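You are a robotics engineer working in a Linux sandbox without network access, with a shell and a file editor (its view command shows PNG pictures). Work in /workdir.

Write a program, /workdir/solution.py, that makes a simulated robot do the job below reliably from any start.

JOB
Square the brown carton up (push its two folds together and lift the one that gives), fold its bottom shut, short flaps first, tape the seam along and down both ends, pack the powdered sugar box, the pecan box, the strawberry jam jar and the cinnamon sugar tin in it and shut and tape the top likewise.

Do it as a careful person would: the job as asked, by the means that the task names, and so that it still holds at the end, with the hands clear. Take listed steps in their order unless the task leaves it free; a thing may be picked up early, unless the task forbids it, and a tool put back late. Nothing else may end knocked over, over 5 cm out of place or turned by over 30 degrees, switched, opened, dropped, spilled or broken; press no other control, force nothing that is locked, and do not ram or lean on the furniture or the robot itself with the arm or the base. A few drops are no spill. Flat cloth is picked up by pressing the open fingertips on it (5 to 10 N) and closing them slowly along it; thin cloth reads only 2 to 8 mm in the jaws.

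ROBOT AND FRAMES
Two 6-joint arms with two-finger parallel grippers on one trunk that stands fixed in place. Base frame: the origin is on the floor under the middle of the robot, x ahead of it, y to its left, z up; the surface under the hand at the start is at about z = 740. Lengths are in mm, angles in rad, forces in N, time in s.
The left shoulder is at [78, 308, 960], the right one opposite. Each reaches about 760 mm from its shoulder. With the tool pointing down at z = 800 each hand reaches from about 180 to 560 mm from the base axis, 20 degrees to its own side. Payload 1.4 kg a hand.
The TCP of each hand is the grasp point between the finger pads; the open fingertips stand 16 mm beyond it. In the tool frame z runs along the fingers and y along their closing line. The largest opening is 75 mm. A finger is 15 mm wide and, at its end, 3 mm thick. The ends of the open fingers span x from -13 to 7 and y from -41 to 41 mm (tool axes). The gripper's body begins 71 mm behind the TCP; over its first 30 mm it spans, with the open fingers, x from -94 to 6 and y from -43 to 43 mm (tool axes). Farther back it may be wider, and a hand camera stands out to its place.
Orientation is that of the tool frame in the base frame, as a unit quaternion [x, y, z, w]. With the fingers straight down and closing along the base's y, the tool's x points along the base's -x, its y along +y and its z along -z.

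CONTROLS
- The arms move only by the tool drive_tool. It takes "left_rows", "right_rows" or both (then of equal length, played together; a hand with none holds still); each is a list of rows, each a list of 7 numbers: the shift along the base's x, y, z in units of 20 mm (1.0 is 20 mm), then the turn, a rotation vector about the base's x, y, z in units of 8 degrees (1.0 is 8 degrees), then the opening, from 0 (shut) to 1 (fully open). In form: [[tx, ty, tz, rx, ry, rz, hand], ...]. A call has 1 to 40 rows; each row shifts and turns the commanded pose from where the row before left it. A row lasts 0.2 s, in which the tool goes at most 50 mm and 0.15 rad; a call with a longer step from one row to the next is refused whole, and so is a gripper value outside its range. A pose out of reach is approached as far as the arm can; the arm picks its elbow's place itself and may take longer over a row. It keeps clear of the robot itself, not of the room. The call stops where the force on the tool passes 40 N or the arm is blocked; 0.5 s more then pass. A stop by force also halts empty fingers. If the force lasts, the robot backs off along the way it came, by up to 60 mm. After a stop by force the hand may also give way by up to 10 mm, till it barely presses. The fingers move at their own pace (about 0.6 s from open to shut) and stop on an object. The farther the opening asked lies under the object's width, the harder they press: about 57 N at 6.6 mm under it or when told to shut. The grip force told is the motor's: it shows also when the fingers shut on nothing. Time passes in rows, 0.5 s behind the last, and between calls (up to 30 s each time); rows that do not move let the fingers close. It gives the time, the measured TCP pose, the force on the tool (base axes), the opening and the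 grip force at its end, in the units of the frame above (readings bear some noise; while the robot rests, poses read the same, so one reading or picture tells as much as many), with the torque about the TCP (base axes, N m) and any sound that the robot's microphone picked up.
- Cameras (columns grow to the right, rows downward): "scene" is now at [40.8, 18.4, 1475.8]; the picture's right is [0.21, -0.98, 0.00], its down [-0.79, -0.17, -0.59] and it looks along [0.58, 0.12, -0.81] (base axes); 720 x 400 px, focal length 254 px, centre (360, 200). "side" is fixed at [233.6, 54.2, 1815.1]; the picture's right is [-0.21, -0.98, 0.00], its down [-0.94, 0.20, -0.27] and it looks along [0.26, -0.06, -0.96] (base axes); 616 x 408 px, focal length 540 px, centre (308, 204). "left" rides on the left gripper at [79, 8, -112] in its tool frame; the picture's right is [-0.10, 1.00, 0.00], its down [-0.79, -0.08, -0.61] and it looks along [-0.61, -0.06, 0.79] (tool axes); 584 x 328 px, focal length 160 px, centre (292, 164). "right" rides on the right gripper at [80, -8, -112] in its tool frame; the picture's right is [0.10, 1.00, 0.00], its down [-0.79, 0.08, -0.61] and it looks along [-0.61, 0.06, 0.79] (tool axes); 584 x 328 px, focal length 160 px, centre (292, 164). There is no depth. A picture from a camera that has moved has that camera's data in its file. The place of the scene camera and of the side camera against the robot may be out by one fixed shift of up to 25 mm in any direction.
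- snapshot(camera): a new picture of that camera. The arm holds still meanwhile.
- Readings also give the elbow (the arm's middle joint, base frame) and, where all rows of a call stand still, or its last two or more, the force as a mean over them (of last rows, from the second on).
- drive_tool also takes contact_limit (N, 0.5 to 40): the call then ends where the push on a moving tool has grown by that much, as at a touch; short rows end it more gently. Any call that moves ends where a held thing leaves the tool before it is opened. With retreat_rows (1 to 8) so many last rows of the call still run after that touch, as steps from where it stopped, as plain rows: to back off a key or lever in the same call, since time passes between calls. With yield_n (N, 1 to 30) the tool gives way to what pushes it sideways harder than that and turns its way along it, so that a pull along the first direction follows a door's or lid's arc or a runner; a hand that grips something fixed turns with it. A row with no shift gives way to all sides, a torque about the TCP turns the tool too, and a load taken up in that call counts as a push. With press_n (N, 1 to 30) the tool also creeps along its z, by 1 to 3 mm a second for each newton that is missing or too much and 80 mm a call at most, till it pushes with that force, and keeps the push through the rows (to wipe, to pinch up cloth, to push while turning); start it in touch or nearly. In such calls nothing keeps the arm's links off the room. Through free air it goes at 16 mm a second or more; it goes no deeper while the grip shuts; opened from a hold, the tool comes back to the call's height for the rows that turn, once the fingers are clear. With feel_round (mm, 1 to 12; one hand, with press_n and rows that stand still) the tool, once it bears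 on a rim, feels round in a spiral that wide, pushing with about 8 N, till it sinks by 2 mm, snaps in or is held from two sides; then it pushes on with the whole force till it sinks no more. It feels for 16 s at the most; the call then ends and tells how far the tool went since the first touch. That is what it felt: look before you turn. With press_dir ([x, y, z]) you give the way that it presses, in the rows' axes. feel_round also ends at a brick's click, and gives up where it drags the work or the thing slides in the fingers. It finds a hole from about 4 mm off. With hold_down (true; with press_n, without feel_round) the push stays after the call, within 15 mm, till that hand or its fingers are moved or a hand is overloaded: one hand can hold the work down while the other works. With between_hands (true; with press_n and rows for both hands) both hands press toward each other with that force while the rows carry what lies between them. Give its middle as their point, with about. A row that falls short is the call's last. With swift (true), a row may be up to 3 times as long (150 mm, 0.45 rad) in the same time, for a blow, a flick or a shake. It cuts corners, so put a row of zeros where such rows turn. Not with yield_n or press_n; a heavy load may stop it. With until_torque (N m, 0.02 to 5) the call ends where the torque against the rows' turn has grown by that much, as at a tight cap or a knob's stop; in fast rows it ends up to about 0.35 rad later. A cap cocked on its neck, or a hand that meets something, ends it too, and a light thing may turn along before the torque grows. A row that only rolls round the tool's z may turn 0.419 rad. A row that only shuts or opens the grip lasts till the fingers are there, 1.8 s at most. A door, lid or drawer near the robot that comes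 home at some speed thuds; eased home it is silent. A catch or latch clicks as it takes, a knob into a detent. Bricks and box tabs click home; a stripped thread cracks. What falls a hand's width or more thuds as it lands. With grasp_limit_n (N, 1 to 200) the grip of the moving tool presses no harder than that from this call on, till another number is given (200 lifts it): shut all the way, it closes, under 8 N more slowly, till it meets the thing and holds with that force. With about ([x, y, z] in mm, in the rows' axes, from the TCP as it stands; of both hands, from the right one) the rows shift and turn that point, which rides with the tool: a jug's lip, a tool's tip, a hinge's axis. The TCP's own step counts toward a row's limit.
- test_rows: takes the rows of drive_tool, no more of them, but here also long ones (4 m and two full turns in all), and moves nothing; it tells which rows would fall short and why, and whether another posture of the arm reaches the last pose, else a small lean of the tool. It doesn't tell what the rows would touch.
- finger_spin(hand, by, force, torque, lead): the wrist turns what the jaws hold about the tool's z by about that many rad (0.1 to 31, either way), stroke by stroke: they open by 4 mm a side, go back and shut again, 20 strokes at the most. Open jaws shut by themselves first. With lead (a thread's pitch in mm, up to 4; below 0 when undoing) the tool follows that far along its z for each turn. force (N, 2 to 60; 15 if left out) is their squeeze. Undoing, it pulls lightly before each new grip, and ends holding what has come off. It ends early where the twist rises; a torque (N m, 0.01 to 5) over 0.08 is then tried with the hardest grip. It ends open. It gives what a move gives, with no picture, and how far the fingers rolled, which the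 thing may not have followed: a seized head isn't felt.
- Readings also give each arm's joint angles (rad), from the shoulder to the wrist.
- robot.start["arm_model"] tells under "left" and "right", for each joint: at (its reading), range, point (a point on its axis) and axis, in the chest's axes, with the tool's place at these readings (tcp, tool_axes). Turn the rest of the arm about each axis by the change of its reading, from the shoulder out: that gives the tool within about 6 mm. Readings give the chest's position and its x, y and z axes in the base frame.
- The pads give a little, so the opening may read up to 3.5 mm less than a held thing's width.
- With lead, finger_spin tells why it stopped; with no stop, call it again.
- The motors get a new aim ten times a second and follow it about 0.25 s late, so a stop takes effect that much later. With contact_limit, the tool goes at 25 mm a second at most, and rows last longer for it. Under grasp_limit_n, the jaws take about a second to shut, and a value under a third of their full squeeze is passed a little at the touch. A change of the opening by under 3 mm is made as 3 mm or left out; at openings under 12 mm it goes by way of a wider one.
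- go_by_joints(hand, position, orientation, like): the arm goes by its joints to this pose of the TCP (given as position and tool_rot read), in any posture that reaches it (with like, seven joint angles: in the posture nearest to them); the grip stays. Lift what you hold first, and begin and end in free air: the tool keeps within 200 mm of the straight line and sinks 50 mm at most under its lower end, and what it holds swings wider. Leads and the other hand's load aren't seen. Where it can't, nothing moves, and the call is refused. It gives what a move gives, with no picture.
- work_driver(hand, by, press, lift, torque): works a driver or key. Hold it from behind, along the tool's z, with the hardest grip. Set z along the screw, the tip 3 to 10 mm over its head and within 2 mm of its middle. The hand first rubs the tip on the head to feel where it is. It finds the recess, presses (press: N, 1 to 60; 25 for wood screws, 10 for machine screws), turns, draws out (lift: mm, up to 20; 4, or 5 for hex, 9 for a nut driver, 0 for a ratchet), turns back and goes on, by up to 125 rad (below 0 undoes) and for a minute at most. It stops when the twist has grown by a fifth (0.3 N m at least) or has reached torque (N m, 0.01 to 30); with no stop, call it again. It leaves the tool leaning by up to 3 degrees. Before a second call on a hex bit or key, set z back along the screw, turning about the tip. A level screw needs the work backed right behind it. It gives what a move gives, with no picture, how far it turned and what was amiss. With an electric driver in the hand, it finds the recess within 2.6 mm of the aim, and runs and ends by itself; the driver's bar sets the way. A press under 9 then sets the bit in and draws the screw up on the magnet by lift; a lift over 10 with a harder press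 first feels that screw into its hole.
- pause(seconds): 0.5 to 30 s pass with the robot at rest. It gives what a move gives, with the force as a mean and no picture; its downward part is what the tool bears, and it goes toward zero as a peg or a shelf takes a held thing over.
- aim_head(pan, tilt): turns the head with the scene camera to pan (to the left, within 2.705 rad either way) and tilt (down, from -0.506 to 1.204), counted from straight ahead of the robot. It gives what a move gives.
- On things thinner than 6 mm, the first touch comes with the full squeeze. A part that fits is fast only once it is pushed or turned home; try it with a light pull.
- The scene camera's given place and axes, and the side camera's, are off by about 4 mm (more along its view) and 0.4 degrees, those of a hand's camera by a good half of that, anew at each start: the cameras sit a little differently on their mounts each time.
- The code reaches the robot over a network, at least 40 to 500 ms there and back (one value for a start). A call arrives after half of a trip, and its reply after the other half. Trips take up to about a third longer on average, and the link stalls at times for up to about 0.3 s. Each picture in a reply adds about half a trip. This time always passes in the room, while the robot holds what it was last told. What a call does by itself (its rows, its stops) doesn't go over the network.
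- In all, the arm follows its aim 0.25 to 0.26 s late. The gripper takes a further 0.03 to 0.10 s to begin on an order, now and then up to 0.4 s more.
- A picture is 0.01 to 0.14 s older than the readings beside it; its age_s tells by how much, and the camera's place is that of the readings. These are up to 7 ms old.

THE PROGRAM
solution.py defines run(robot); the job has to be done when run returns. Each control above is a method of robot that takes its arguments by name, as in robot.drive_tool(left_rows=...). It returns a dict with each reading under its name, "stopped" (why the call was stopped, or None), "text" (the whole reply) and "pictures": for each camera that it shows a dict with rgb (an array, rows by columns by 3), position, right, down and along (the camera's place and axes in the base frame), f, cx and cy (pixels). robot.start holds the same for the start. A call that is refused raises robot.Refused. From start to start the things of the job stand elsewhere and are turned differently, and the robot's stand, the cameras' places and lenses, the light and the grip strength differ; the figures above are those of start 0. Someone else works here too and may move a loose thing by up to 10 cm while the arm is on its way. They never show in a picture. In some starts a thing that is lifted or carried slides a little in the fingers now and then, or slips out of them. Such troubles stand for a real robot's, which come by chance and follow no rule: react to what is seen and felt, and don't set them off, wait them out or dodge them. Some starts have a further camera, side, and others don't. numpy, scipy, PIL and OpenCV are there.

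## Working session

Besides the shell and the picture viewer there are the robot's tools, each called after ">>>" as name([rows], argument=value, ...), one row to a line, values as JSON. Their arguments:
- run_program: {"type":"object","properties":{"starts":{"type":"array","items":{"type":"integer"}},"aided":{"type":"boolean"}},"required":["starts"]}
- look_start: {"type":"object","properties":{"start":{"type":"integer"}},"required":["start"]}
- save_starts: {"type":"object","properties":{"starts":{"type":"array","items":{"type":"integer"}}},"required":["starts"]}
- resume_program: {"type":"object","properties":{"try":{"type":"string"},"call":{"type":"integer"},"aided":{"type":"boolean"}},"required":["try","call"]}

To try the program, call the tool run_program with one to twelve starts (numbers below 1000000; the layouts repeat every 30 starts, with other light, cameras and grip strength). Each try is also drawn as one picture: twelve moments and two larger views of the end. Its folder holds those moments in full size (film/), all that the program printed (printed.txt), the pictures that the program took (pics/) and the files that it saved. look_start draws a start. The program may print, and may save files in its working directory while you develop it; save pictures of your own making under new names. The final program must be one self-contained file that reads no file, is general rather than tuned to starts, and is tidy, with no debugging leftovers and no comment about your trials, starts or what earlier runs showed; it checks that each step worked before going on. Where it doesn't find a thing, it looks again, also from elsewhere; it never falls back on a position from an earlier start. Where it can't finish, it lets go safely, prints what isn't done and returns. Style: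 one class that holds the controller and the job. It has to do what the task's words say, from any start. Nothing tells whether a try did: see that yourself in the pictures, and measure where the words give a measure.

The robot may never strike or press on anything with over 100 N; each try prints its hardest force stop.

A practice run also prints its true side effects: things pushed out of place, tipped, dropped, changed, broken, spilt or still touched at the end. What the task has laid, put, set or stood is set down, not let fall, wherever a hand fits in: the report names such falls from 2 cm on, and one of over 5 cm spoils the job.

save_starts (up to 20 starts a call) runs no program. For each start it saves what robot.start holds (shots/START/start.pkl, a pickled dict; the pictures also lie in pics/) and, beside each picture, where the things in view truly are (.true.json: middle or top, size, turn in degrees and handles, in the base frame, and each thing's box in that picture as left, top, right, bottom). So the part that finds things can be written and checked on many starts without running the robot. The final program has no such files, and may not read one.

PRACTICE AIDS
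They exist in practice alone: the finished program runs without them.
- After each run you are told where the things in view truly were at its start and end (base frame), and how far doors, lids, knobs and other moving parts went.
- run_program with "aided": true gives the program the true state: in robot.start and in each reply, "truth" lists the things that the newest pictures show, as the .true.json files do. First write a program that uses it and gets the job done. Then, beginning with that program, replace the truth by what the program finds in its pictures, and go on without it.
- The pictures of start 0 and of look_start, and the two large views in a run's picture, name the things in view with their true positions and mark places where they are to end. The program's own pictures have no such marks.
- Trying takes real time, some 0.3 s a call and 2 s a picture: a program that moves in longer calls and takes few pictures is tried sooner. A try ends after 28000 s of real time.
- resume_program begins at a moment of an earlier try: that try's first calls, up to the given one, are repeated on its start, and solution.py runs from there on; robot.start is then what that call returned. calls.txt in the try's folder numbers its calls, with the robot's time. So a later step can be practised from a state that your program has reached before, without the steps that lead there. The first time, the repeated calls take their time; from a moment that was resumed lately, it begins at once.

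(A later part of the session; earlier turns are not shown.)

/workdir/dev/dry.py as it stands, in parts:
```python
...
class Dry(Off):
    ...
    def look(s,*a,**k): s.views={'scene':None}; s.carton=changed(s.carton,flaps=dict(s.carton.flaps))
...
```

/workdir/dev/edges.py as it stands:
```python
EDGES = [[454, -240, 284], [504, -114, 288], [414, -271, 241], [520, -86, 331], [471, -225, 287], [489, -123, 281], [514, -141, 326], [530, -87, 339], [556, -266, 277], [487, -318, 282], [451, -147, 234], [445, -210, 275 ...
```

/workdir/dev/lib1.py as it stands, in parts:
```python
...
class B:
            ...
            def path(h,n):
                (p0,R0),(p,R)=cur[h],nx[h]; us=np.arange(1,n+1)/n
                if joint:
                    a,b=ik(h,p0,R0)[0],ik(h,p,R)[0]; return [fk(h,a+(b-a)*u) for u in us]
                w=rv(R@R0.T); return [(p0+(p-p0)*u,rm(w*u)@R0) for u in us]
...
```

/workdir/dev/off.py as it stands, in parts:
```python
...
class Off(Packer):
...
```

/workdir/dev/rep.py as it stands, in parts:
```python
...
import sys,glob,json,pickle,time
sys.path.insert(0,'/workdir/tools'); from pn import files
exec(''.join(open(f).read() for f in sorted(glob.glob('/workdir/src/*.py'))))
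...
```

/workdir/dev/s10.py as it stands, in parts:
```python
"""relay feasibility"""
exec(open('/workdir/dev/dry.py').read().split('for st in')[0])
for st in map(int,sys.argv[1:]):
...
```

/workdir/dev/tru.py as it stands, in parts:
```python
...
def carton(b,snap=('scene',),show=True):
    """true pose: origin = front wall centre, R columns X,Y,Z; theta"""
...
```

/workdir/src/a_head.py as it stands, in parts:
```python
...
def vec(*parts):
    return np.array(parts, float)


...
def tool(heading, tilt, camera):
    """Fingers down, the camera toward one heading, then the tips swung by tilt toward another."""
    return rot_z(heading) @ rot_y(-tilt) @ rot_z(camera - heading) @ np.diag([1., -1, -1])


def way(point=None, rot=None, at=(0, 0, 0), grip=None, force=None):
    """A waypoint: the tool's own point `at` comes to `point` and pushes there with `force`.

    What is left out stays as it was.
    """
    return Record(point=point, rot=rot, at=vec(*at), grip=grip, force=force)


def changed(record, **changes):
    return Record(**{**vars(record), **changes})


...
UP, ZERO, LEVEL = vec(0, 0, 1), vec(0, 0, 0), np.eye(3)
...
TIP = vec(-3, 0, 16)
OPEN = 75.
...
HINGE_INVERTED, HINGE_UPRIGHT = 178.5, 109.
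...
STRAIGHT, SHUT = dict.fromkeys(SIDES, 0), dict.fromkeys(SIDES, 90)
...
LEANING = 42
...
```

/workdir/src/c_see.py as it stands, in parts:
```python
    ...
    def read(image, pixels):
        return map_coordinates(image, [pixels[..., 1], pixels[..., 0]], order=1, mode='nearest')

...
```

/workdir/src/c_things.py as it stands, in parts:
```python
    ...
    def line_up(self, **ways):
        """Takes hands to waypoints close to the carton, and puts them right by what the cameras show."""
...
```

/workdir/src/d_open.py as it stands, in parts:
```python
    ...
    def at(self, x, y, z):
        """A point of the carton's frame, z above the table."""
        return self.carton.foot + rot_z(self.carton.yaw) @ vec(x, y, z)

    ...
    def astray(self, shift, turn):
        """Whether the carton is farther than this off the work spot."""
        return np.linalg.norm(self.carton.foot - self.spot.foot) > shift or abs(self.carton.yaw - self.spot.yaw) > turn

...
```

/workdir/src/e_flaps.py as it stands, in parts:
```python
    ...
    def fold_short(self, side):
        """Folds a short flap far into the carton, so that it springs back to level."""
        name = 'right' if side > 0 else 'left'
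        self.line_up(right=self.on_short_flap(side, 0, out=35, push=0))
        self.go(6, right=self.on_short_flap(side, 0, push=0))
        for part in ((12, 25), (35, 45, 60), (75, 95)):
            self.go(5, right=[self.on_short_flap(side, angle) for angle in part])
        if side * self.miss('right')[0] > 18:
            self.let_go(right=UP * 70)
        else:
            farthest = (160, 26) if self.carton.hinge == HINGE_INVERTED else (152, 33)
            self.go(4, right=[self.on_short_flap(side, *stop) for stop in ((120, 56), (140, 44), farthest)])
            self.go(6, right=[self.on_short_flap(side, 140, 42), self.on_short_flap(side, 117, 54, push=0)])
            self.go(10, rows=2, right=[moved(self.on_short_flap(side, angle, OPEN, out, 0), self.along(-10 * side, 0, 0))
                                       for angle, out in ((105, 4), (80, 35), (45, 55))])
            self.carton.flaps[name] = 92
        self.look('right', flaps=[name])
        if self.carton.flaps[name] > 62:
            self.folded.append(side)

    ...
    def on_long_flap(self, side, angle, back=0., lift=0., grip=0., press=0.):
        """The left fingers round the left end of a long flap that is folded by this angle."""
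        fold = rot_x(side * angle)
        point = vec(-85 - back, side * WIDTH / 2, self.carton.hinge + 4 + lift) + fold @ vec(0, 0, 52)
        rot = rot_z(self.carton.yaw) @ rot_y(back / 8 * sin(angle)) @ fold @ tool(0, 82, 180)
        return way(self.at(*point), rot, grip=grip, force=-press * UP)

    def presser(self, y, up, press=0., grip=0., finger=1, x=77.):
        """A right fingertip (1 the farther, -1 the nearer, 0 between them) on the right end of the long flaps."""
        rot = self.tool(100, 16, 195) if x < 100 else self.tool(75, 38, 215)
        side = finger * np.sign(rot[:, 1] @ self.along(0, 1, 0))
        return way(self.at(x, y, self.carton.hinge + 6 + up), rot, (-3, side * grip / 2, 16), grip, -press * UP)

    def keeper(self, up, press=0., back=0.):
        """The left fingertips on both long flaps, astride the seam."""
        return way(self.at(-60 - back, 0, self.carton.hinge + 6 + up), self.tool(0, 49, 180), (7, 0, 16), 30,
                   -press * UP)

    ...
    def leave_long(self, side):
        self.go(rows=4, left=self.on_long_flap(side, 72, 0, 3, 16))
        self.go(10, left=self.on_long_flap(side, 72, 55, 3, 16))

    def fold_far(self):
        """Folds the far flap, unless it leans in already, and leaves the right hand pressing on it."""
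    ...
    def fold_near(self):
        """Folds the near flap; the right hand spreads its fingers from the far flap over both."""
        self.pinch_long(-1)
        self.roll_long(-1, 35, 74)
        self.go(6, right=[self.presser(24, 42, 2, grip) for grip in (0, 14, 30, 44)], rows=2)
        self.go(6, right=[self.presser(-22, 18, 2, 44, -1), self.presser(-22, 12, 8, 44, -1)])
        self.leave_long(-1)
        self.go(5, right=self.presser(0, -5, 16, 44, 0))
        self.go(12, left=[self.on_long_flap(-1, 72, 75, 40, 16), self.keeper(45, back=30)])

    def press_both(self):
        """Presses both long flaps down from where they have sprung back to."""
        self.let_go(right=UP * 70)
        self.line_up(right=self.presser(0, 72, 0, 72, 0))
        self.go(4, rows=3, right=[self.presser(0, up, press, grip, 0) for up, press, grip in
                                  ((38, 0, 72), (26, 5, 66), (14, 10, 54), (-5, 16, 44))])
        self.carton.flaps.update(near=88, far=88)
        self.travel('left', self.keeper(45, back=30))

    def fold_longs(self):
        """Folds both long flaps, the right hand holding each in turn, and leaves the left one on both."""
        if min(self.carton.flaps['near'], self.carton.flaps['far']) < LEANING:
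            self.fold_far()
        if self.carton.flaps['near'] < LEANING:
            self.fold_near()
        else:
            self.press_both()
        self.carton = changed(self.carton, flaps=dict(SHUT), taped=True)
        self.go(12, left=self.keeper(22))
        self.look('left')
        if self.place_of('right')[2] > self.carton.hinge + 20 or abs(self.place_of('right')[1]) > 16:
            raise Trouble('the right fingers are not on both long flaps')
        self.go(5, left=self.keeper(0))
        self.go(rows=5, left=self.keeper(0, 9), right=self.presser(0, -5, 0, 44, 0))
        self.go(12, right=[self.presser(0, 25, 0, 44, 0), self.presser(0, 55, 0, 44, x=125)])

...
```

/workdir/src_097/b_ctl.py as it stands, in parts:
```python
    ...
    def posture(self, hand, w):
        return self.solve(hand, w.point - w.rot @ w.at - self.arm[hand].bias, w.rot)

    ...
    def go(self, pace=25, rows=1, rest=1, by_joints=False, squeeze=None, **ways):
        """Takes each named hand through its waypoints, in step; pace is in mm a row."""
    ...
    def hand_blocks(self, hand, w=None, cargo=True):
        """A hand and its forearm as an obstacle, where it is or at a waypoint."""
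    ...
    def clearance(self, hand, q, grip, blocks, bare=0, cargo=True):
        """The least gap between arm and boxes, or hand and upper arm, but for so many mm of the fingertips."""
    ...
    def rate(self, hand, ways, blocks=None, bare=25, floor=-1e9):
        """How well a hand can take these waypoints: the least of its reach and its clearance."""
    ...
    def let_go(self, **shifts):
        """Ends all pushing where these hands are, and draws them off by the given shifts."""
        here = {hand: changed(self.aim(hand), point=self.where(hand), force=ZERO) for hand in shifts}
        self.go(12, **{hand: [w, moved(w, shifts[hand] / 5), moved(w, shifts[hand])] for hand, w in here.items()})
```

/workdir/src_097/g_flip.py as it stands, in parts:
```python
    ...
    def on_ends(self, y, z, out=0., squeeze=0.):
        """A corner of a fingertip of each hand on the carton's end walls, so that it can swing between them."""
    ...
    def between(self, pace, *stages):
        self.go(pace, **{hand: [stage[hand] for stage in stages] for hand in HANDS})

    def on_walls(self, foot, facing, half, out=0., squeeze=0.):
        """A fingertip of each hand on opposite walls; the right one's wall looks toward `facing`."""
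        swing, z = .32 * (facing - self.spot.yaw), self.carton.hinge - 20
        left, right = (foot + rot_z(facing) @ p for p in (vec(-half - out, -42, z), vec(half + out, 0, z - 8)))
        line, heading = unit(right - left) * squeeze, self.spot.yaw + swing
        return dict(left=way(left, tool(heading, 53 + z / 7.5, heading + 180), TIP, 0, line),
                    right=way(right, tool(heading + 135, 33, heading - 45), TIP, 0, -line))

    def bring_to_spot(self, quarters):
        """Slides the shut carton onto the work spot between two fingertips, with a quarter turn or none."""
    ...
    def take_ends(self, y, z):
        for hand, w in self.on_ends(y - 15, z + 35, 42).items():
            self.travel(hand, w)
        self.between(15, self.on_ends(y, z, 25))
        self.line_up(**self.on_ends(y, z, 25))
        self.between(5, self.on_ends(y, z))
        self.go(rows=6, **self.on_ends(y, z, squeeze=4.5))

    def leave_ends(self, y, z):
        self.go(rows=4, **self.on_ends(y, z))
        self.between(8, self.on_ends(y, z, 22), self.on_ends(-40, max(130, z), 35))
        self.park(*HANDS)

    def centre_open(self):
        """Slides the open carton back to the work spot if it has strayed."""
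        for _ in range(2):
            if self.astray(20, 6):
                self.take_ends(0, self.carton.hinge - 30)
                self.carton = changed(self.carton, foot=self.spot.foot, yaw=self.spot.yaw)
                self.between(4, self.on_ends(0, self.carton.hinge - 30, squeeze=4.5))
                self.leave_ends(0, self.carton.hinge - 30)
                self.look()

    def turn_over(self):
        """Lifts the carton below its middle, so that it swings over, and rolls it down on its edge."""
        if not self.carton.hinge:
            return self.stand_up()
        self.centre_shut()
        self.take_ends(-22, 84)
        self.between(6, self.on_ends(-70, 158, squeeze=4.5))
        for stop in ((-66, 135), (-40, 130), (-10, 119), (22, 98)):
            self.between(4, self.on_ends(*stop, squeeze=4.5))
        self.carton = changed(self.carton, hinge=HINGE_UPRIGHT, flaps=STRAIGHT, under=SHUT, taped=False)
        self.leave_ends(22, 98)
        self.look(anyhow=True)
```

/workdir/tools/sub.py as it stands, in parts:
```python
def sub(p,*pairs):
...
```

```bash
cd /workdir; cat > /tmp/e2.py <<'E'
import sys; sys.path.insert(0,'/workdir/tools')
from sub import sub
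sub('src/e_flaps.py',
("        self.let_go(right=UP * 70)\n        self.line_up(right=self.presser(0, 72","        self.line_up(right=self.presser(0, 72"),
(("        if min(self.carton.flaps['near']","        self.carton = changed(self.carton, flaps=dict(SHUT)"),"""        if self.carton.flaps['near'] < LEANING:
            self.fold_far()
            self.fold_near()
        else:
            if self.carton.flaps['far'] < LEANING:
                self.fold_far()
                self.let_go(right=UP * 70)
            self.press_both()
"""))
E
python3 /tmp/e2.py; tools/lg.sh 097 75 223 300 190 | tail -32; cat dev/off.py; cat dev/dry.py | head -60
```

```text
#261 pinch_flap:1 l(-91,30,210) e(-3,-1,-1) F(7,2,-2) w2 | c 433,-247,126 yaw -61 th 90 bB=54 fB=43 lB=87 rB=87
#262 fold_longs:3 r(1,-30,188) e(1,5,9) F(0,0,-7) w75 | c 433,-247,126 yaw -61 th 89 bB=54 fB=90 lB=90 rB=90
#263 roll_long:5 l(-91,49,223) e(-3,0,-3) F(7,1,-6) w2 | c 433,-247,126 yaw -61 th 89 bB=29 fB=90 lB=90 rB=90
#264 roll_long:5 l(-91,36,213) e(-3,-1,-5) F(6,1,-6) w2 | c 434,-247,126 yaw -61 th 89 bB=45 fB=90 lB=90 rB=90
#265 fold_longs:5 r(0,-37,272) e(0,-2,-1) F(0,0,1) w75 | c 434,-246,127 yaw -61 th 89 bB=46 fB=52 lB=88 rB=87
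#266 roll_long:5 l(-90,23,192) e(-2,-1,-5) F(5,1,-5) w2 | c 435,-247,127 yaw -60 th 89 bB=74 fB=52 lB=88 rB=89
  #267 look s59 err(5,8,1,-3) 
#269 fold_longs:9 r(78,15,201) e(1,-5,2) F(0,1,-6) w0 | c 435,-245,126 yaw -60 th 89 bB=76 fB=52 lB=88 rB=89
#270 leave_long:1 l(-95,29,193) e(-7,4,-8) F(10,2,-1) w16 | c 447,-261,127 yaw -59 th 89 bB=83 fB=52 lB=89 rB=89
#271 leave_long:2 l(-147,24,196) e(-4,-1,-5) F(8,2,-2) w16 | c 443,-258,126 yaw -59 th 89 bB=84 fB=52 lB=89 rB=89
#272 fold_longs:11 r(85,18,185) e(8,-2,0) F(-1,1,-13) w0 | c 444,-257,126 yaw -59 th 89 bB=90 fB=52 lB=90 rB=90
  #279 look s62 l64 l(-162,-31,216)d(-1,0,2) err(4,9,1,0) 
  #285 look s61 l63 l(-148,-38,217)d(1,0,1) err(6,9,0,-1) 
#286 pinch_long:4 l(-97,-47,206) e(-9,-15,-7) F(6,1,-1) w44 | c 446,-276,126 yaw -46 th 90 bB=90 fB=52 lB=90 rB=90 bT=11
#287 pinch_flap:1 l(-93,-44,209) e(-5,-11,-4) F(2,1,-1) w0 | c 446,-276,126 yaw -46 th 90 bB=90 fB=52 lB=90 rB=90 bT=11
!! TROUBLE the left fingers have missed the flap
#288 let_go:withdraw r(112,28,300) e(32,36,9) F(1,1,-1) w0 | c 436,-284,126 yaw -46 th 89 bB=53 fB=52 lB=88 rB=88
#289 let_go:withdraw l(-192,-30,222) e(-1,-1,-6) F(6,-1,-2) w0 | c 436,-284,126 yaw -46 th 89 bB=53 fB=52 lB=88 rB=88
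== find the carton again 2 (call 291)
  #292 look s59 err(7,6,1,0) n=55/52 f=55/53
== fold the long bottom flaps 3 (call 292)
!! TROUBLE the right hand cannot reach where it has to go
#294 let_go:withdraw l(-235,-9,234) e(-3,3,-6) F(4,0,-2) w0 | c 436,-284,126 yaw -47 th 89 bB=53 fB=52 lB=88 rB=88
== find the carton again 3 (call 295)
  #296 look s61 err(7,6,1,0) n=55/52 f=55/53
== fold the long bottom flaps 4 (call 296)
!! TROUBLE the right hand cannot reach where it has to go
#298 let_go:withdraw l(-237,-13,238) e(-4,1,-7) F(5,0,-3) w0 | c 436,-284,126 yaw -47 th 89 bB=53 fB=52 lB=88 rB=88
== find the carton again 4 (call 299)
  #300 look s61 err(7,6,1,0) n=55/52 f=55/53
== put the tape gun back 4 (call 300)
  #305 look_at tape  r66/53 d(0,0,4) (18,7,0)
"""offline: a Packer on an ideal robot in one of the saved layouts"""
import sys,glob,json,pickle,time
sys.path.insert(0,'/workdir/dev')
import lays
exec(''.join(open(f).read() for f in sorted(glob.glob('/workdir/src/*.py'))))
exec(open('/workdir/dev/edges.py').read())
np.set_printoptions(precision=0,suppress=True,linewidth=200)
NAMES={'powdered sugar box':'sugar','pecan box':'pecan','strawberry jam jar':'jar','cinnamon sugar tin':'tin'}
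class Fake:
    Refused=KeyError
    def __init__(s,st): s.start=pickle.load(open(f'/workdir/shots/{st}/start.pkl','rb'))
class Off(Packer):
    def __init__(s,st,verbose=False):
        super().__init__(Fake(st)); L=lays.layout(st); s.verbose=verbose; s.stage=''; s.worst={}
        s.carton=Record(foot=L['O'],yaw=L['Y'],shear=2,hinge=0,flaps=STRAIGHT,under=STRAIGHT,taped=False); s.edge=EDGES[st][2]
        for t in s.things: t.foot=vec(*L['items'][t.name]['centre'][:2],744); t.yaw=L['items'][t.name]['yaw']
        s.tray.foot,s.tray.yaw=L['tray'][:2]
        G=json.load(open('/workdir/dev/guns.json')) if glob.glob('/workdir/dev/guns.json') else {}
        g=L['gun'] or (str(st) in G and (vec(*G[str(st)][:2],740),G[str(st)][2])) or (vec(s.edge+215,L['O'][1]-340,740),8); s.gun.foot,s.gun.yaw=g[:2]; s.choose_spot()
        for h in HANDS: sd=s.arm[h].side; s.arm[h].q=s.posture(h,way(vec(330,440*sd,970),tool(20*sd,20,180+20*sd)))[0]
    def where(s,h): return s.aim(h).point
    def settle(s,*a): pass
    def log(s,*a): pass
    def look(s,*a,**k): pass
    def look_at(s,*a,**k): pass
    def take_over(s,h):
        if not hasattr(s.arm[h],'q'): super().take_over(h)
    def play(s,plan,rest,squeeze):
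        f=sys._getframe(1)
        while f.f_code.co_name in ('play','go','step'): f=f.f_back
        trav=f.f_code.co_name=='travel'
        if trav: f=f.f_back
        n=len(next(iter(plan.values()))); mg={h:99 for h in plan}; cl={h:(99,'') for h in plan}; hh=99
        for i in sorted({*range(0,n,2),n-1}):
            for h,st in plan.items(): a=s.arm[h]; a.q,a.grip,a.force,a.at=st[i]
            for h in plan:
                a=s.arm[h]; mg[h]=min(mg[h],s.rate(h,[s.aim(h)])); o=HANDS[h=='left']
                cl[h]=min(cl[h],min((s.clearance(h,a.q,max(a.grip,50*bool(a.cargo)),[b]),f'room{j}') for j,b in enumerate(s.room(False,s.gun if 'gun' in f.f_code.co_name else f.f_locals.get('thing'))) if j),(s.clearance(h,a.q,a.grip,s.room(False)[:1],25)+5,'table'),(s.clearance(h,a.q,max(a.grip,50*bool(a.cargo)),s.carton_blocks() if trav else s.plates(),0 if trav or 'pack_thing'==f.f_code.co_name else 30),'carton'),(s.clearance(h,a.q,a.grip,s.hand_blocks(o)),'hand'))
        bad=any(mg[h]<4 or cl[h][0]<(-9 if cl[h][1]=='carton' else 2) for h in plan)
        while f.f_code.co_name in ('line_up','between','roll','park','let_go'): f=f.f_back
        if s.verbose: print(f"   {f.f_code.co_name}:{f.f_lineno-f.f_code.co_firstlineno}{'T' if trav else ''} n{n}",*[f'{h[0]} ik {mg[h]:.0f} {cl[h][1]} {cl[h][0]:.0f};' for h in plan])
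        elif bad:
            for h in plan:
                for what,v,lim in (('ik',mg[h],4),(cl[h][1],cl[h][0],-9 if cl[h][1]=='carton' else 2)):
                    k=f"{f.f_code.co_name}{'T' if trav else ''}{'^' if s.sealed else ''}.{h[0]}.{what}"
                    if v<lim: s.worst[k]=min(s.worst.get(k,99),v)
        return True
    def plates(s):
        c=s.carton
        if not c.hinge: return [block(ZERO,LEVEL,(0,0,0),(1,1,1))]
        A=rot_z(c.yaw); top=c.hinge+6+FLAP*max(0,cos(max(c.flaps['near'],c.flaps['far'])))
        return [block(c.foot,A,(-102,g*70,0),(102,g*74,top-6)) for g in (1,-1)]+[block(c.foot,A,(g*100,-70,0),(g*104,70,c.hinge+2+FLAP*(c.flaps['left']+c.flaps['right']<5)*('pack' in s.stage))) for g in (1,-1)]
"""dry run of the job's code paths on an ideal robot: catches crashes, reach and clearance"""
exec(open('/workdir/dev/off.py').read())
class Dry(Off):
    def call(s,*a,**k): return s.reply
    def joints(s,h): return s.arm[h].q if hasattr(s.arm[h],'q') else super().joints(h)
    def width(s,h):
        f=sys._getframe(1); n=f.f_code.co_name
        return 3 if n=='pinch_flap' else 22 if n=='take_gun' else f.f_locals['thing'].size[0] if n=='pick' else s.arm[h].grip
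    def picture(s,*a,**k): return None
    def find(s,*a): return True
    def look_at(s,*a): return 0
    def find_things(s,*a): return [t for t in s.things if not t.done]
    def find_gun(s,*a): s.gun.seen=True; return True
    def slide_flat(s,path): s.note+=str([[*a[:2].astype(int).tolist(),round(b)] for a,b in path][-1]).replace(' ',''); super().slide_flat(path)
    def check_hold(s): return 0
    def face_work(s,*a): pass
    def look(s,*a,**k): s.views={'scene':None}; s.carton=changed(s.carton,flaps=dict(s.carton.flaps))
    def tape_shows(s,cam,xs=(),end=0): return np.array([True]*len(xs) if not end and len(xs)<5 else [s.tp>1]*6+[s.tp>0]*6 if not end else [s.tp>(end<0)])
    def roll_end(s,h): super().roll_end(h); s.tp+=1
    def push_folds(s,*a):
        s.bs=s.choose_backstop()[0]; super().push_folds(*a); s.carton.foot=s.carton.foot
    def take_step(s,name,step):
        if "stand" in name: s.note+=f'gun {s.gun.foot[:2]} stop {s.bs:.0f} tube {s.carton.foot[:2]} {s.carton.yaw:.0f} edge {s.edge} push {s.best_push()[1]} {s.best_push()[0]:.0f}'
        if 'long' in name: s.tp=0
        s.stage=name; print(name,s.attempt) if s.verbose else 0; step()
for st in map(int,sys.argv[1:]):
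    P=Dry(st,len(sys.argv)==2); P.names=[]; P.note=''; t0=time.process_time()
    import io,contextlib; buf=io.StringIO()
    try:
        with contextlib.redirect_stdout(sys.stdout if P.verbose else buf): P.work()
    except Exception as e: print('EXC',repr(e)[:60],end=' ')
    print(st,'' if 'is packed' in buf.getvalue() else buf.getvalue()[:40],P.note,' '.join(f'{k}={v:.0f}' for k,v in P.worst.items() if not (k.endswith('room2') and v>-7.6) and not ('relay' in k and v>-7 and 'ik' not in k)),f'{time.process_time()-t0:.0f}s',flush=True)
```

```bash
cd /workdir; cat > dev/r1.py <<'E'
exec(open('/workdir/dev/off.py').read())
P=Off(15); print(P.spot)
for hinge in (HINGE_INVERTED,HINGE_UPRIGHT):
  z=hinge-30
  for dx,dy in ((0,0),(0,-40),(40,0),(40,-40),(-40,0),(0,40),(70,0),(0,-80)):
    o=f'{hinge:.0f} {dx:4d},{dy:4d} '
    for yaw in (-100,-85,-72,-61,-50,-40,-30):
        P.carton=Record(foot=P.spot.foot+vec(dx,dy,0),yaw=yaw,shear=90,hinge=hinge,flaps=STRAIGHT,under=STRAIGHT,taped=False)
        m=lambda W,h:P.posture(h,W[h])[1]
        a,b,c=P.on_ends(-15,z+35,42),P.on_ends(0,z,25),P.on_walls(P.carton.foot,yaw,104,26)
        o+=f"| {yaw}: r{m(a,'right'):3.0f}{m(b,'right'):4.0f}{m(c,'right'):4.0f} l{m(b,'left'):3.0f}{m(c,'left'):4.0f}"
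    print(o)
E
python3 dev/r1.py
```

```text
namespace(foot=array([ 435., -225.,  740.]), yaw=-60.96232220802562)
178    0,   0 | -100: r 38  37  35 l -8  38| -85: r 35  36  30 l  9  30| -72: r 16  27  25 l 21  27| -61: r 16  24  20 l 23  27| -50: r 15  22  16 l 25  29| -40: r-10   9  11 l 34  33| -30: r-29 -17   6 l 42  39
178    0, -40 | -100: r 36  38  30 l -4  45| -85: r 27  33  24 l 11  38| -72: r  5  17  19 l 23  35| -61: r  4  18  14 l 25  36| -50: r  3  16   9 l 27  39| -40: r-19  -8   4 l 36  44| -30: r-38 -25  -1 l 36  43
178   40,   0 | -100: r 40  41  34 l-10  45| -85: r 30  33  27 l  6  38| -72: r 12  19  20 l 18  34| -61: r  8  15  13 l 20  33| -50: r -3  12   5 l 22  35| -40: r-26 -15  -8 l 31  38| -30: r-47 -35 -14 l 40  43
178   40, -40 | -100: r 38  39  28 l -7  41| -85: r 25  28  21 l  9  45| -72: r -4  11  14 l 20  42| -61: r-10   6   6 l 22  42| -50: r-16  -2  -7 l 24  44| -40: r-36 -24 -12 l 32  44| -30: r-55 -43 -19 l 34  41
178  -40,   0 | -100: r 35  30  35 l -5  29| -85: r 35  35  31 l 12  23| -72: r 18  30  28 l 24  21| -61: r 19  30  24 l 26  22| -50: r 21  29  21 l 28  25| -40: r  5  20  18 l 38  30| -30: r-19  -1  15 l 43  36
178    0,  40 | -100: r 34  30  40 l-12  32| -85: r 36  37  35 l  6  24| -72: r 27  31  30 l 19  20| -61: r 24  28  26 l 21  19| -50: r 21  26  21 l 23  21| -40: r  6  16  16 l 32  24| -30: r-22 -10  11 l 41  29
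178   70,   0 | -100: r 41  42  31 l-12  41| -85: r 26  29  23 l  5  45| -72: r  4  11  14 l 16  40| -61: r-10   4   3 l 18  39| -50: r-17  -7 -12 l 20  40| -40: r-39 -28 -21 l 29  43| -30: r-60 -49 -28 l 39  44
178    0, -80 | -100: r 35  36  24 l -2  42| -85: r 16  28  18 l 13  45| -72: r-11   5  13 l 24  44| -61: r-17   4   8 l 26  45| -50: r-13   4   2 l 28  44| -40: r-30 -18  -5 l 36  41| -30: r-47 -35 -15 l 29  37
109    0,   0 | -100: r 33  31  39 l -8  42| -85: r 35  36  35 l  9  34| -72: r 27  30  33 l 21  31| -61: r 24  27  30 l 23  31| -50: r 21  25  25 l 25  34| -40: r  6  14  21 l 34  38| -30: r-21 -11  17 l 43  44
109    0, -40 | -100: r 36  38  32 l -4  44| -85: r 34  35  29 l 11  42| -72: r 18  24  26 l 23  40| -61: r 17  22  25 l 25  41| -50: r 14  20  22 l 27  44| -40: r-11   6  18 l 36  44| -30: r-30 -20  14 l 37  41
109   40,   0 | -100: r 40  39  40 l-10  42| -85: r 34  36  33 l  6  43| -72: r 20  23  27 l 18  39| -61: r 15  19  22 l 20  38| -50: r 10  16  16 l 22  40| -40: r-18  -8   9 l 31  43| -30: r-39 -30  -2 l 41  44
109   40, -40 | -100: r 38  39  35 l -7  39| -85: r 29  31  30 l  9  43| -72: r 12  16  24 l 20  45| -61: r  5  12  18 l 22  45| -50: r -7   8  11 l 24  44| -40: r-28 -18   3 l 32  41| -30: r-48 -38  -9 l 35  38
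109  -40,   0 | -100: r 27  24  36 l -5  33| -85: r 35  35  33 l 12  27| -72: r 31  35  31 l 24  25| -61: r 30  33  29 l 26  26| -50: r 28  32  28 l 28  29| -40: r 19  24  27 l 36  34| -30: r -5  13  27 l 44  40
109    0,  40 | -100: r 25  24  42 l-12  36| -85: r 36  37  42 l  6  28| -72: r 32  34  36 l 19  24| -61: r 29  31  32 l 21  23| -50: r 26  29  27 l 23  25| -40: r 14  20  23 l 29  28| -30: r-13   1  19 l 39  34
109   70,   0 | -100: r 41  42  36 l-12  38| -85: r 30  32  28 l  5  43| -72: r 13  16  21 l 16  45| -61: r  4  11  14 l 18  43| -50: r -9   5   2 l 20  44| -40: r-31 -22 -12 l 29  44| -30: r-53 -44 -19 l 39  42
109    0, -80 | -100: r 35  36  25 l -2  39| -85: r 28  31  23 l 13  43| -72: r  5  17  21 l 24  43| -61: r  3  14  19 l 26  43| -50: r  0  12  17 l 28  41| -40: r-22 -12  12 l 37  38| -30: r-40 -29   8 l 30  34
```

```bash
cd /workdir; cat > /tmp/e3.py <<'E'
import sys; sys.path.insert(0,'/workdir/tools')
from sub import sub
sub('src/g_flip.py',
("self.on_ends(y - 15, z + 35, 42).items()","self.on_ends(y - 25, z + 22, 36).items()"),
(("    def centre_open(self","    def turn_over(self"),'''    def centre_open(self):
        """Slides the open carton back to the work spot if it has strayed."""
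        z = self.carton.hinge - 30
        for _ in range(2):
            if not self.astray(20, 6):
                return
            if min(self.rate(hand, [w]) for hand, w in self.on_ends(0, z, 25).items()) < 6:
                self.bring_to_spot(0)
            else:
                self.take_ends(0, z)
                self.carton = changed(self.carton, foot=self.spot.foot, yaw=self.spot.yaw)
                self.between(4, self.on_ends(0, z, squeeze=4.5))
                self.leave_ends(0, z)
                self.look()

'''))
E
python3 /tmp/e3.py
python3 - <<'E'
import re
s=open('/workdir/dev/dry.py').read()
s=s.replace("s.views={'scene':None};","s.views={k:Record(share=.7) for k in ('scene','left','right')};")
open('/workdir/dev/dry.py','w').write(s)
E
python3 dev/dry.py 15 19 20; tools/mk2.sh "bad=3,stop='tape the bottom'"
```

```text
15  [-50,-125,0]gun [ 525. -645.] stop 19 tube [ 441. -280.] -90 edge 337 push 35 10 take_endsT^.l.room2=-8 take_ends^.l.room2=-9 14s
19  [0,0,13]gun [ 498. -595.] stop 22 tube [ 495. -154.] -103 edge 283 push 0 12 take_endsT^.l.room2=-8 take_ends^.l.room2=-9 13s
20  [-75,0,0][0,0,-35][0,-125,0]gun [ 455. -715.] stop 19 tube [ 408. -362.] -103 edge 274 push 35 10 take_endsT^.l.room2=-8 take_ends^.l.room2=-9 18s
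```

>>> resume_program(try="097_start75", call=205, aided=true)

```text
start 75: the program ran to its end; ended at 475 s after 45 calls; force stops 0; side effects: gc gun is still touched; picture: runs/098_start75/film.png
truly, at the start (base frame, mm): brown carton middle [491.0, -155.0, 742.0], turned -90.0 degrees; powdered sugar box middle [597.0, 20.0, 762.0], turned 85.0 degrees; brown carton inside top [442.0, -154.0, 813.0], turned -90.0 degrees; pecan box middle [605.0, 115.0, 760.0], turned 85.0 degrees; strawberry jam jar middle [499.0, 27.0, 766.0], turned 85.0 degrees; cinnamon sugar tin middle [507.0, 123.0, 764.0], turned 85.0 degrees; brown carton back bottom flap middle [399.0, -294.0, 751.0], turned to 0.0 degrees (shut 90.0, open 0.0); brown carton front bottom flap middle [400.0, -154.0, 742.0], turned to 0.0 degrees (shut 90.0, open 0.0); brown carton left bottom flap middle [404.0, -124.0, 748.0], turned to 0.0 degrees (shut 90.0, open 0.0); brown carton back wall middle [490.0, -294.0, 751.0], turned to 178.0 degrees (shut 90.0, open 0.0); brown carton left wall middle [492.0, -124.0, 748.0], turned to 2.0 degrees (shut 90.0, open 0.0); yellow napkin middle [536.0, 599.0, 764.0], its own corners [[503.0, 629.0, 741.0], [524.0, 481.0, 745.0], [565.0, 625.0, 799.0], [544.0, 723.0, 729.0]], 22% lying open; brown carton back top flap middle [582.0, -295.0, 751.0], turned to 0.0 degrees (shut 90.0, open 0.0); brown carton front top flap middle [583.0, -155.0, 742.0], turned to 0.0 degrees (shut 90.0, open 0.0); brown carton left top flap middle [579.0, -125.0, 748.0], turned to 0.0 degrees (shut 90.0, open 0.0); red tape gun middle [556.0, -492.0, 769.0], turned 9.0 degrees
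truly, at the end (base frame, mm): brown carton middle [351.0, -265.0, 866.0], turned -63.0 degrees; powdered sugar box middle [597.0, 20.0, 762.0], turned 85.0 degrees; brown carton inside top [416.0, -233.0, 916.0], turned -63.0 degrees; pecan box middle [605.0, 115.0, 760.0], turned 85.0 degrees; strawberry jam jar middle [499.0, 27.0, 766.0], turned 85.0 degrees; cinnamon sugar tin middle [507.0, 123.0, 764.0], turned 85.0 degrees; red tape gun middle [509.0, -393.0, 1123.0], turned 138.0 degrees; brown carton left bottom flap middle [386.0, -176.0, 918.0], turned to 90.0 degrees (shut 90.0, open 0.0); brown carton left wall middle [371.0, -143.0, 866.0], turned to 88.4 degrees (shut 90.0, open 0.0); brown carton front bottom flap middle [383.0, -249.0, 922.0], turned to 90.3 degrees (shut 90.0, open 0.0); brown carton back bottom flap middle [450.0, -220.0, 922.0], turned to 90.3 degrees (shut 90.0, open 0.0); brown carton back wall middle [481.0, -204.0, 866.0], turned to 91.6 degrees (shut 90.0, open 0.0); brown carton left top flap middle [371.0, -143.0, 779.0], turned to 0.0 degrees (shut 90.0, open 0.0); brown carton front top flap middle [351.0, -265.0, 775.0], turned to -0.5 degrees (shut 90.0, open 0.0); brown carton back top flap middle [480.0, -204.0, 775.0], turned to 2.0 degrees (shut 90.0, open 0.0); toppings tray middle [553.0, 71.0, 746.0], turned 85.0 degrees
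truly, parts that move: brown carton back bottom flap turns from 90 (shut) to 0 (open) degrees: 0 at the start, -4.6 to 90.4 on the way, 90.3 at the end; brown carton front bottom flap turns from 90 (shut) to 0 (open) degrees: 0 at the start, -1.1 to 90.4 on the way, 90.3 at the end; brown carton left bottom flap turns from 90 (shut) to 0 (open) degrees: 0 at the start, 0 to 156.9 on the way, 90 at the end; brown carton back wall turns from 90 (shut) to 0 (open) degrees: 178 at the start, 45 to 178 on the way, 91.6 at the end; brown carton left wall turns from 90 (shut) to 0 (open) degrees: 2 at the start, 2 to 135 on the way, 88.4 at the end; brown carton back top flap turns from 90 (shut) to 0 (open) degrees: 0 at the start, -2.7 to 4.1 on the way, 2 at the end; brown carton front top flap turns from 90 (shut) to 0 (open) degrees: 0 at the start, -2.3 to 5.8 on the way, -0.5 at the end; brown carton left top flap turns from 90 (shut) to 0 (open) degrees: 0 at the start, 0 to 0 on the way, 0 at the end
folo@206 end@251 real 56s cpu 4 | c 416,-234,126 yaw -63 th 88
```

>>> resume_program(try="097_start49", call=132, aided=true)

```text
start 49: the program ran to its end; ended at 458 s after 89 calls; force stops 0; side effects: gc gun is still touched; picture: runs/099_start49/film.png
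truly, at the start (base frame, mm): powdered sugar box middle [467.0, 254.0, 762.0], turned -145.0 degrees; brown carton inside top [451.0, -132.0, 813.0], turned -116.0 degrees; pecan box middle [388.0, 199.0, 760.0], turned -145.0 degrees; strawberry jam jar middle [523.0, 173.0, 766.0], turned -145.0 degrees; cinnamon sugar tin middle [444.0, 119.0, 764.0], turned -145.0 degrees; brown carton back bottom flap middle [351.0, -238.0, 751.0], turned to 0.0 degrees (shut 90.0, open 0.0); brown carton right bottom flap middle [342.0, -267.0, 744.0], turned to -0.0 degrees (shut 90.0, open 0.0); brown carton front bottom flap middle [414.0, -113.0, 742.0], turned to 0.0 degrees (shut 90.0, open 0.0); brown carton left bottom flap middle [430.0, -88.0, 748.0], turned to 0.0 degrees (shut 90.0, open 0.0); brown carton back wall middle [433.0, -279.0, 751.0], turned to 178.0 degrees (shut 90.0, open 0.0); yellow napkin middle [486.0, 549.0, 764.0], its own corners [[453.0, 579.0, 741.0], [474.0, 431.0, 745.0], [515.0, 575.0, 799.0], [494.0, 673.0, 729.0]], 22% lying open; brown carton left wall middle [509.0, -127.0, 748.0], turned to 2.0 degrees (shut 90.0, open 0.0); brown carton back top flap middle [515.0, -320.0, 751.0], turned to 0.0 degrees (shut 90.0, open 0.0); brown carton front top flap middle [577.0, -194.0, 742.0], turned to 0.0 degrees (shut 90.0, open 0.0); brown carton left top flap middle [587.0, -166.0, 748.0], turned to 0.0 degrees (shut 90.0, open 0.0); toppings tray middle [455.0, 187.0, 746.0], turned -145.0 degrees
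truly, at the end (base frame, mm): brown carton middle [369.0, -254.0, 866.0], turned -57.0 degrees; powdered sugar box middle [467.0, 254.0, 762.0], turned -145.0 degrees; brown carton inside top [430.0, -215.0, 916.0], turned -57.0 degrees; pecan box middle [388.0, 199.0, 760.0], turned -145.0 degrees; strawberry jam jar middle [523.0, 173.0, 766.0], turned -145.0 degrees; cinnamon sugar tin middle [444.0, 119.0, 764.0], turned -145.0 degrees; red tape gun middle [538.0, -371.0, 1126.0], turned 133.0 degrees; brown carton left bottom flap middle [394.0, -163.0, 918.0], turned to 90.0 degrees (shut 90.0, open 0.0); brown carton left wall middle [376.0, -132.0, 866.0], turned to 87.3 degrees (shut 90.0, open 0.0); brown carton front bottom flap middle [399.0, -234.0, 922.0], turned to 90.3 degrees (shut 90.0, open 0.0); brown carton back bottom flap middle [464.0, -201.0, 922.0], turned to 90.3 degrees (shut 90.0, open 0.0); brown carton back wall middle [494.0, -181.0, 866.0], turned to 92.7 degrees (shut 90.0, open 0.0); brown carton left top flap middle [377.0, -132.0, 779.0], turned to 0.0 degrees (shut 90.0, open 0.0); brown carton front top flap middle [369.0, -254.0, 775.0], turned to -0.1 degrees (shut 90.0, open 0.0); brown carton back top flap middle [493.0, -182.0, 775.0], turned to 1.0 degrees (shut 90.0, open 0.0); toppings tray middle [455.0, 187.0, 746.0], turned -145.0 degrees
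truly, parts that move: brown carton back bottom flap turns from 90 (shut) to 0 (open) degrees: 0 at the start, -2 to 90.4 on the way, 90.3 at the end; brown carton right bottom flap turns from 90 (shut) to 0 (open) degrees: -0 at the start, -1.5 to 156.8 on the way, 90 at the end; brown carton front bottom flap turns from 90 (shut) to 0 (open) degrees: 0 at the start, 0 to 90.4 on the way, 90.3 at the end; brown carton left bottom flap turns from 90 (shut) to 0 (open) degrees: 0 at the start, 0 to 156.8 on the way, 90 at the end; brown carton back wall turns from 90 (shut) to 0 (open) degrees: 178 at the start, 45 to 178 on the way, 92.7 at the end; brown carton left wall turns from 90 (shut) to 0 (open) degrees: 2 at the start, 2 to 135 on the way, 87.3 at the end; brown carton back top flap turns from 90 (shut) to 0 (open) degrees: 0 at the start, 0 to 2.3 on the way, 1 at the end; brown carton front top flap turns from 90 (shut) to 0 (open) degrees: 0 at the start, -1.3 to 2 on the way, -0.1 at the end
folo@132 end@221 real 121s cpu 7 | c 432,-218,126 yaw -57 th 87
```

```bash
cd /workdir; grep -v "look s" runs/098_start75/log.txt | head -14 | cut -c1-190; echo; grep "fold_near\|leave_long\|fold_longs\|fold_far" runs/099_start49/log.txt | cut -c1-190
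```

```text
== fold the long bottom flaps 0 (call 206)
#213 press_both:3 r(78,-6,188) e(1,-6,9) F(0,2,-21) w43 | c 415,-235,126 yaw -63 th 89 bB=80 fB=90 lB=90 rB=90
#215 fold_longs:11 l(-64,0,202) e(-4,0,-4) F(0,0,0) w30 | c 416,-235,126 yaw -63 th 89 bB=79
#218 fold_longs:15 l(-52,2,192) e(8,2,7) F(-2,0,0) w30 | c 416,-235,126 yaw -63 th 89 bB=80
#219 fold_longs:16 l(-64,0,179) e(-4,0,-6) F(0,0,-8) w30 r(78,-7,192) e(1,-7,12) F(-1,3,-6) w44 | c 419,-233,126 yaw -63 th 89 bT=4
#220 fold_longs:17 r(124,-1,242) e(-1,-1,3) F(0,0,0) w44 | c 417,-234,126 yaw -63 th 89 
   tape scene {} .
  #226 look_at tape  r77/77 d(-2,8,-5) (16,8,1)
#227 take_gun:8 r(411,-142,68) e(-3,1,-1) F(1,0,-1) w74 | c 417,-234,126 yaw -63 th 89 
  #231 look_at tape  r78/70 d(1,-2,3) (14,6,1)
#232 take_gun:11 r(421,-142,33) e(3,2,4) F(1,0,-1) w74 | c 417,-234,126 yaw -63 th 89 
#233 take_gun:14 r(423,-141,34) e(4,3,5) F(0,0,-1) w22 | c 417,-234,126 yaw -63 th 88 
#234 take_gun:21 r(404,-146,-28) e(-1,3,-2) F(1,0,-1) w22 R(455,37,-35) | c 417,-234,126 yaw -63 th 88 
  #236 hold (6,-1,2) (0,-4,-1)

#162 fold_far:4 r(-1,-37,178) e(-1,-2,-1) F(0,0,-3) w75 | c 432,-224,127 yaw -58 th 87 lB=94 rB=95
#165 fold_far:6 r(0,-36,273) e(0,-1,0) F(0,0,1) w75 | c 433,-224,126 yaw -58 th 87 bB=44 lB=94 rB=95
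#169 fold_far:10 r(78,17,198) e(1,-3,0) F(0,0,-4) w0 | c 434,-226,126 yaw -58 th 87 bB=75 lB=88 rB=89
#170 leave_long:1 l(-87,23,199) e(-2,0,-2) F(1,0,0) w16 | c 434,-226,126 yaw -58 th 87 bB=77 lB=88 rB=89
#171 leave_long:2 l(-139,22,202) e(1,-1,0) F(-1,0,0) w16 | c 434,-226,126 yaw -58 th 87 bB=78 lB=88 rB=89
#172 fold_far:15 r(78,15,181) e(1,-5,-3) F(0,1,-11) w0 | c 435,-225,126 yaw -58 th 87 bB=90 lB=90 rB=90
#182 fold_near:4 r(77,22,220) e(0,-2,-7) F(0,0,1) w44 | c 437,-225,126 yaw -58 th 88 bB=82 fB=73 lB=89 rB=89
#183 fold_near:5 r(80,-24,196) e(3,-2,-1) F(0,1,-10) w44 | c 437,-225,126 yaw -58 th 88 bB=84 fB=75 lB=89 rB=90
#184 leave_long:1 l(-86,-27,199) e(-1,-4,-3) F(2,0,-1) w16 | c 438,-224,126 yaw -59 th 88 bB=85 fB=77 lB=89 rB=90
#185 leave_long:2 l(-138,-22,203) e(2,1,1) F(-1,0,0) w16 | c 432,-217,127 yaw -57 th 87 bB=68 fB=78 lB=89 rB=89
#186 fold_near:7 r(69,-5,185) e(-8,-5,5) F(1,1,-20) w44 | c 431,-218,126 yaw -57 th 87 bB=78 fB=90 lB=90 rB=90
#187 fold_near:8 l(-91,0,228) e(-1,0,-2) F(0,0,0) w30 | c 431,-218,126 yaw -57 th 87 bB=78 fB=90 lB=90 rB=90
#188 fold_longs:11 l(-60,0,205) e(0,0,-2) F(-1,0,1) w30 | c 431,-218,126 yaw -57 th 87 bB=78
#191 fold_longs:15 l(-52,3,198) e(8,3,14) F(2,0,-3) w30 | c 431,-218,126 yaw -57 th 87 bB=78
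#192 fold_longs:16 l(-63,2,181) e(-3,2,-4) F(1,0,-10) w30 r(74,-1,191) e(-3,-1,11) F(0,1,-3) w44 | c 431,-218,126 yaw -57 th 87 
#193 fold_longs:17 r(124,2,241) e(-1,2,2) F(0,-1,2) w44 | c 432,-218,126 yaw -57 th 87 
```

```bash
cd /workdir; cat > dev/r2.py <<'E'
exec(open('/workdir/dev/off.py').read())
P=Off(15)
for opt in ((100,16,195),(15,16,195),(20,24,200),(25,20,205),(30,24,210),(60,10,195),(100,6,195),(45,18,200)):
  o=str(opt)
  for dx,dy,yaw in ((0,0,-61),(20,0,-55),(0,-40,-67),(20,-40,-60),(-20,0,-67)):
    P.carton=Record(foot=P.spot.foot+vec(dx,dy,0),yaw=yaw,shear=90,hinge=HINGE_INVERTED,flaps=SHUT,under=STRAIGHT,taped=False)
    o+=' |'
    for up,f in ((0,16),(25,0),(72,0)):
        w=way(P.at(77,0,184+up),P.tool(*opt),TIP,44,-f*UP); o+=f' {P.rate("right",[w]):.0f}'
  w=way(P.at(77,0,184),P.tool(*opt),TIP,44,ZERO)
  print(o,'dz',round(44*w.rot[2,1]),'gap',round(P.clearance('right',P.posture('right',w)[0],44,P.hand_blocks('left',P.keeper(22)))),round(P.clearance('right',P.posture('right',w)[0],44,P.hand_blocks('left',P.on_long_flap(-1,72,55,3,16)))))
E
python3 dev/r2.py
```

```text
(100, 16, 195) | 42 34 17 | 34 25 5 | 43 34 18 | 34 25 6 | 48 40 24 dz 12 gap 19 138
(15, 16, 195) | 38 29 12 | 35 26 6 | 39 31 13 | 36 27 8 | 40 31 15 dz 0 gap -8 89
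(20, 24, 200) | 49 45 28 | 44 40 27 | 51 46 29 | 45 41 29 | 53 44 28 dz 0 gap 3 78
(25, 20, 205) | 47 41 24 | 41 36 21 | 48 41 25 | 42 38 22 | 50 41 25 dz 0 gap 9 93
(30, 24, 210) | 51 47 34 | 46 42 33 | 53 49 35 | 47 43 34 | 56 50 34 dz 0 gap 22 93
(60, 10, 195) | 36 28 10 | 30 21 -0 | 37 29 11 | 31 22 2 | 41 33 16 dz 5 gap 3 116
(100, 6, 195) | 23 15 -5 | 14 3 -49 | 25 16 -3 | 15 5 -50 | 30 22 4 dz 5 gap -1 132
(45, 18, 200) | 49 45 28 | 42 38 23 | 50 45 29 | 43 39 24 | 55 47 30 dz 6 gap 14 101
```

```bash
cd /workdir; cat > /tmp/e4.py <<'E'
import sys; sys.path.insert(0,'/workdir/tools')
from sub import sub
sub('src/e_flaps.py',
("finger=1, x=77.)","finger=1, x=70.)"),
("rot = self.tool(100, 16, 195) if x < 100","rot = self.tool(30, 24, 210) if x < 100"),
("""        self.go(6, right=[self.presser(24, 42, 2, grip) for grip in (0, 14, 30, 44)], rows=2)
        self.go(6, right=[self.presser(-22, 18, 2, 44, -1), self.presser(-22, 12, 8, 44, -1)])
        self.leave_long(-1)
        self.go(5, right=self.presser(0, -5, 16, 44, 0))
""","""        self.go(6, right=[self.presser(24, 36, 2, grip, x=60) for grip in (0, 16, 34, 52)], rows=2)
        self.go(6, right=[self.presser(0, 18, 3, 52, 0), self.presser(0, 12, 9, 52, 0)])
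        self.leave_long(-1)
        self.go(5, right=self.presser(0, 0, 16, 52, 0))
"""),
("self.presser(0, 72, 0, 72, 0))","self.presser(0, 66, 0, OPEN, 0))"),
("((38, 0, 72), (26, 5, 66), (14, 10, 54), (-5, 16, 44))","((34, 0, OPEN), (24, 6, 70), (12, 11, 60), (0, 16, 52))"),
("right=self.presser(0, -5, 0, 44, 0))","right=self.presser(0, 0, 0, 52, 0))"),
("right=[self.presser(0, 25, 0, 44, 0), self.presser(0, 55, 0, 44, x=125)]","right=[self.presser(0, 30, 0, 52, 0), self.presser(0, 55, 0, 52, x=125)]"),
)
E
python3 /tmp/e4.py; python3 dev/dry.py 15 | grep -A0 "fold_far\|fold_near\|fold_longs" | head -24;  cp -r src src_100; tools/mk2.sh "bad=5"
```

```text
   fold_far:4 n12 r ik 25 carton 8;
--
   fold_far:6 n9 r ik 18 carton 14;
--
   fold_far:9T n13 r ik 21 carton 6;
   fold_far:10 n12 r ik 41 hand 41;
--
   fold_far:15 n3 r ik 46 carton 44;
--
   fold_near:4 n13 r ik 41 carton 52;
   fold_near:5 n7 r ik 46 carton 49;
--
   fold_near:7 n3 r ik 51 carton 40;
   fold_near:8 n23 l ik 41 room2 25;
   fold_longs:11 n4 l ik 36 hand 33;
   fold_longs:15 n5 l ik 37 hand 24;
   fold_longs:16 n7 l ik 39 hand 24; r ik 52 hand 17;
   fold_longs:17 n10 r ik 47 hand 11;
--
   fold_far:4 n12 r ik 48 carton 8;
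--
   fold_far:6 n9 r ik 43 carton 14;
--
   fold_far:9T n13 r ik 45 carton 6;
```

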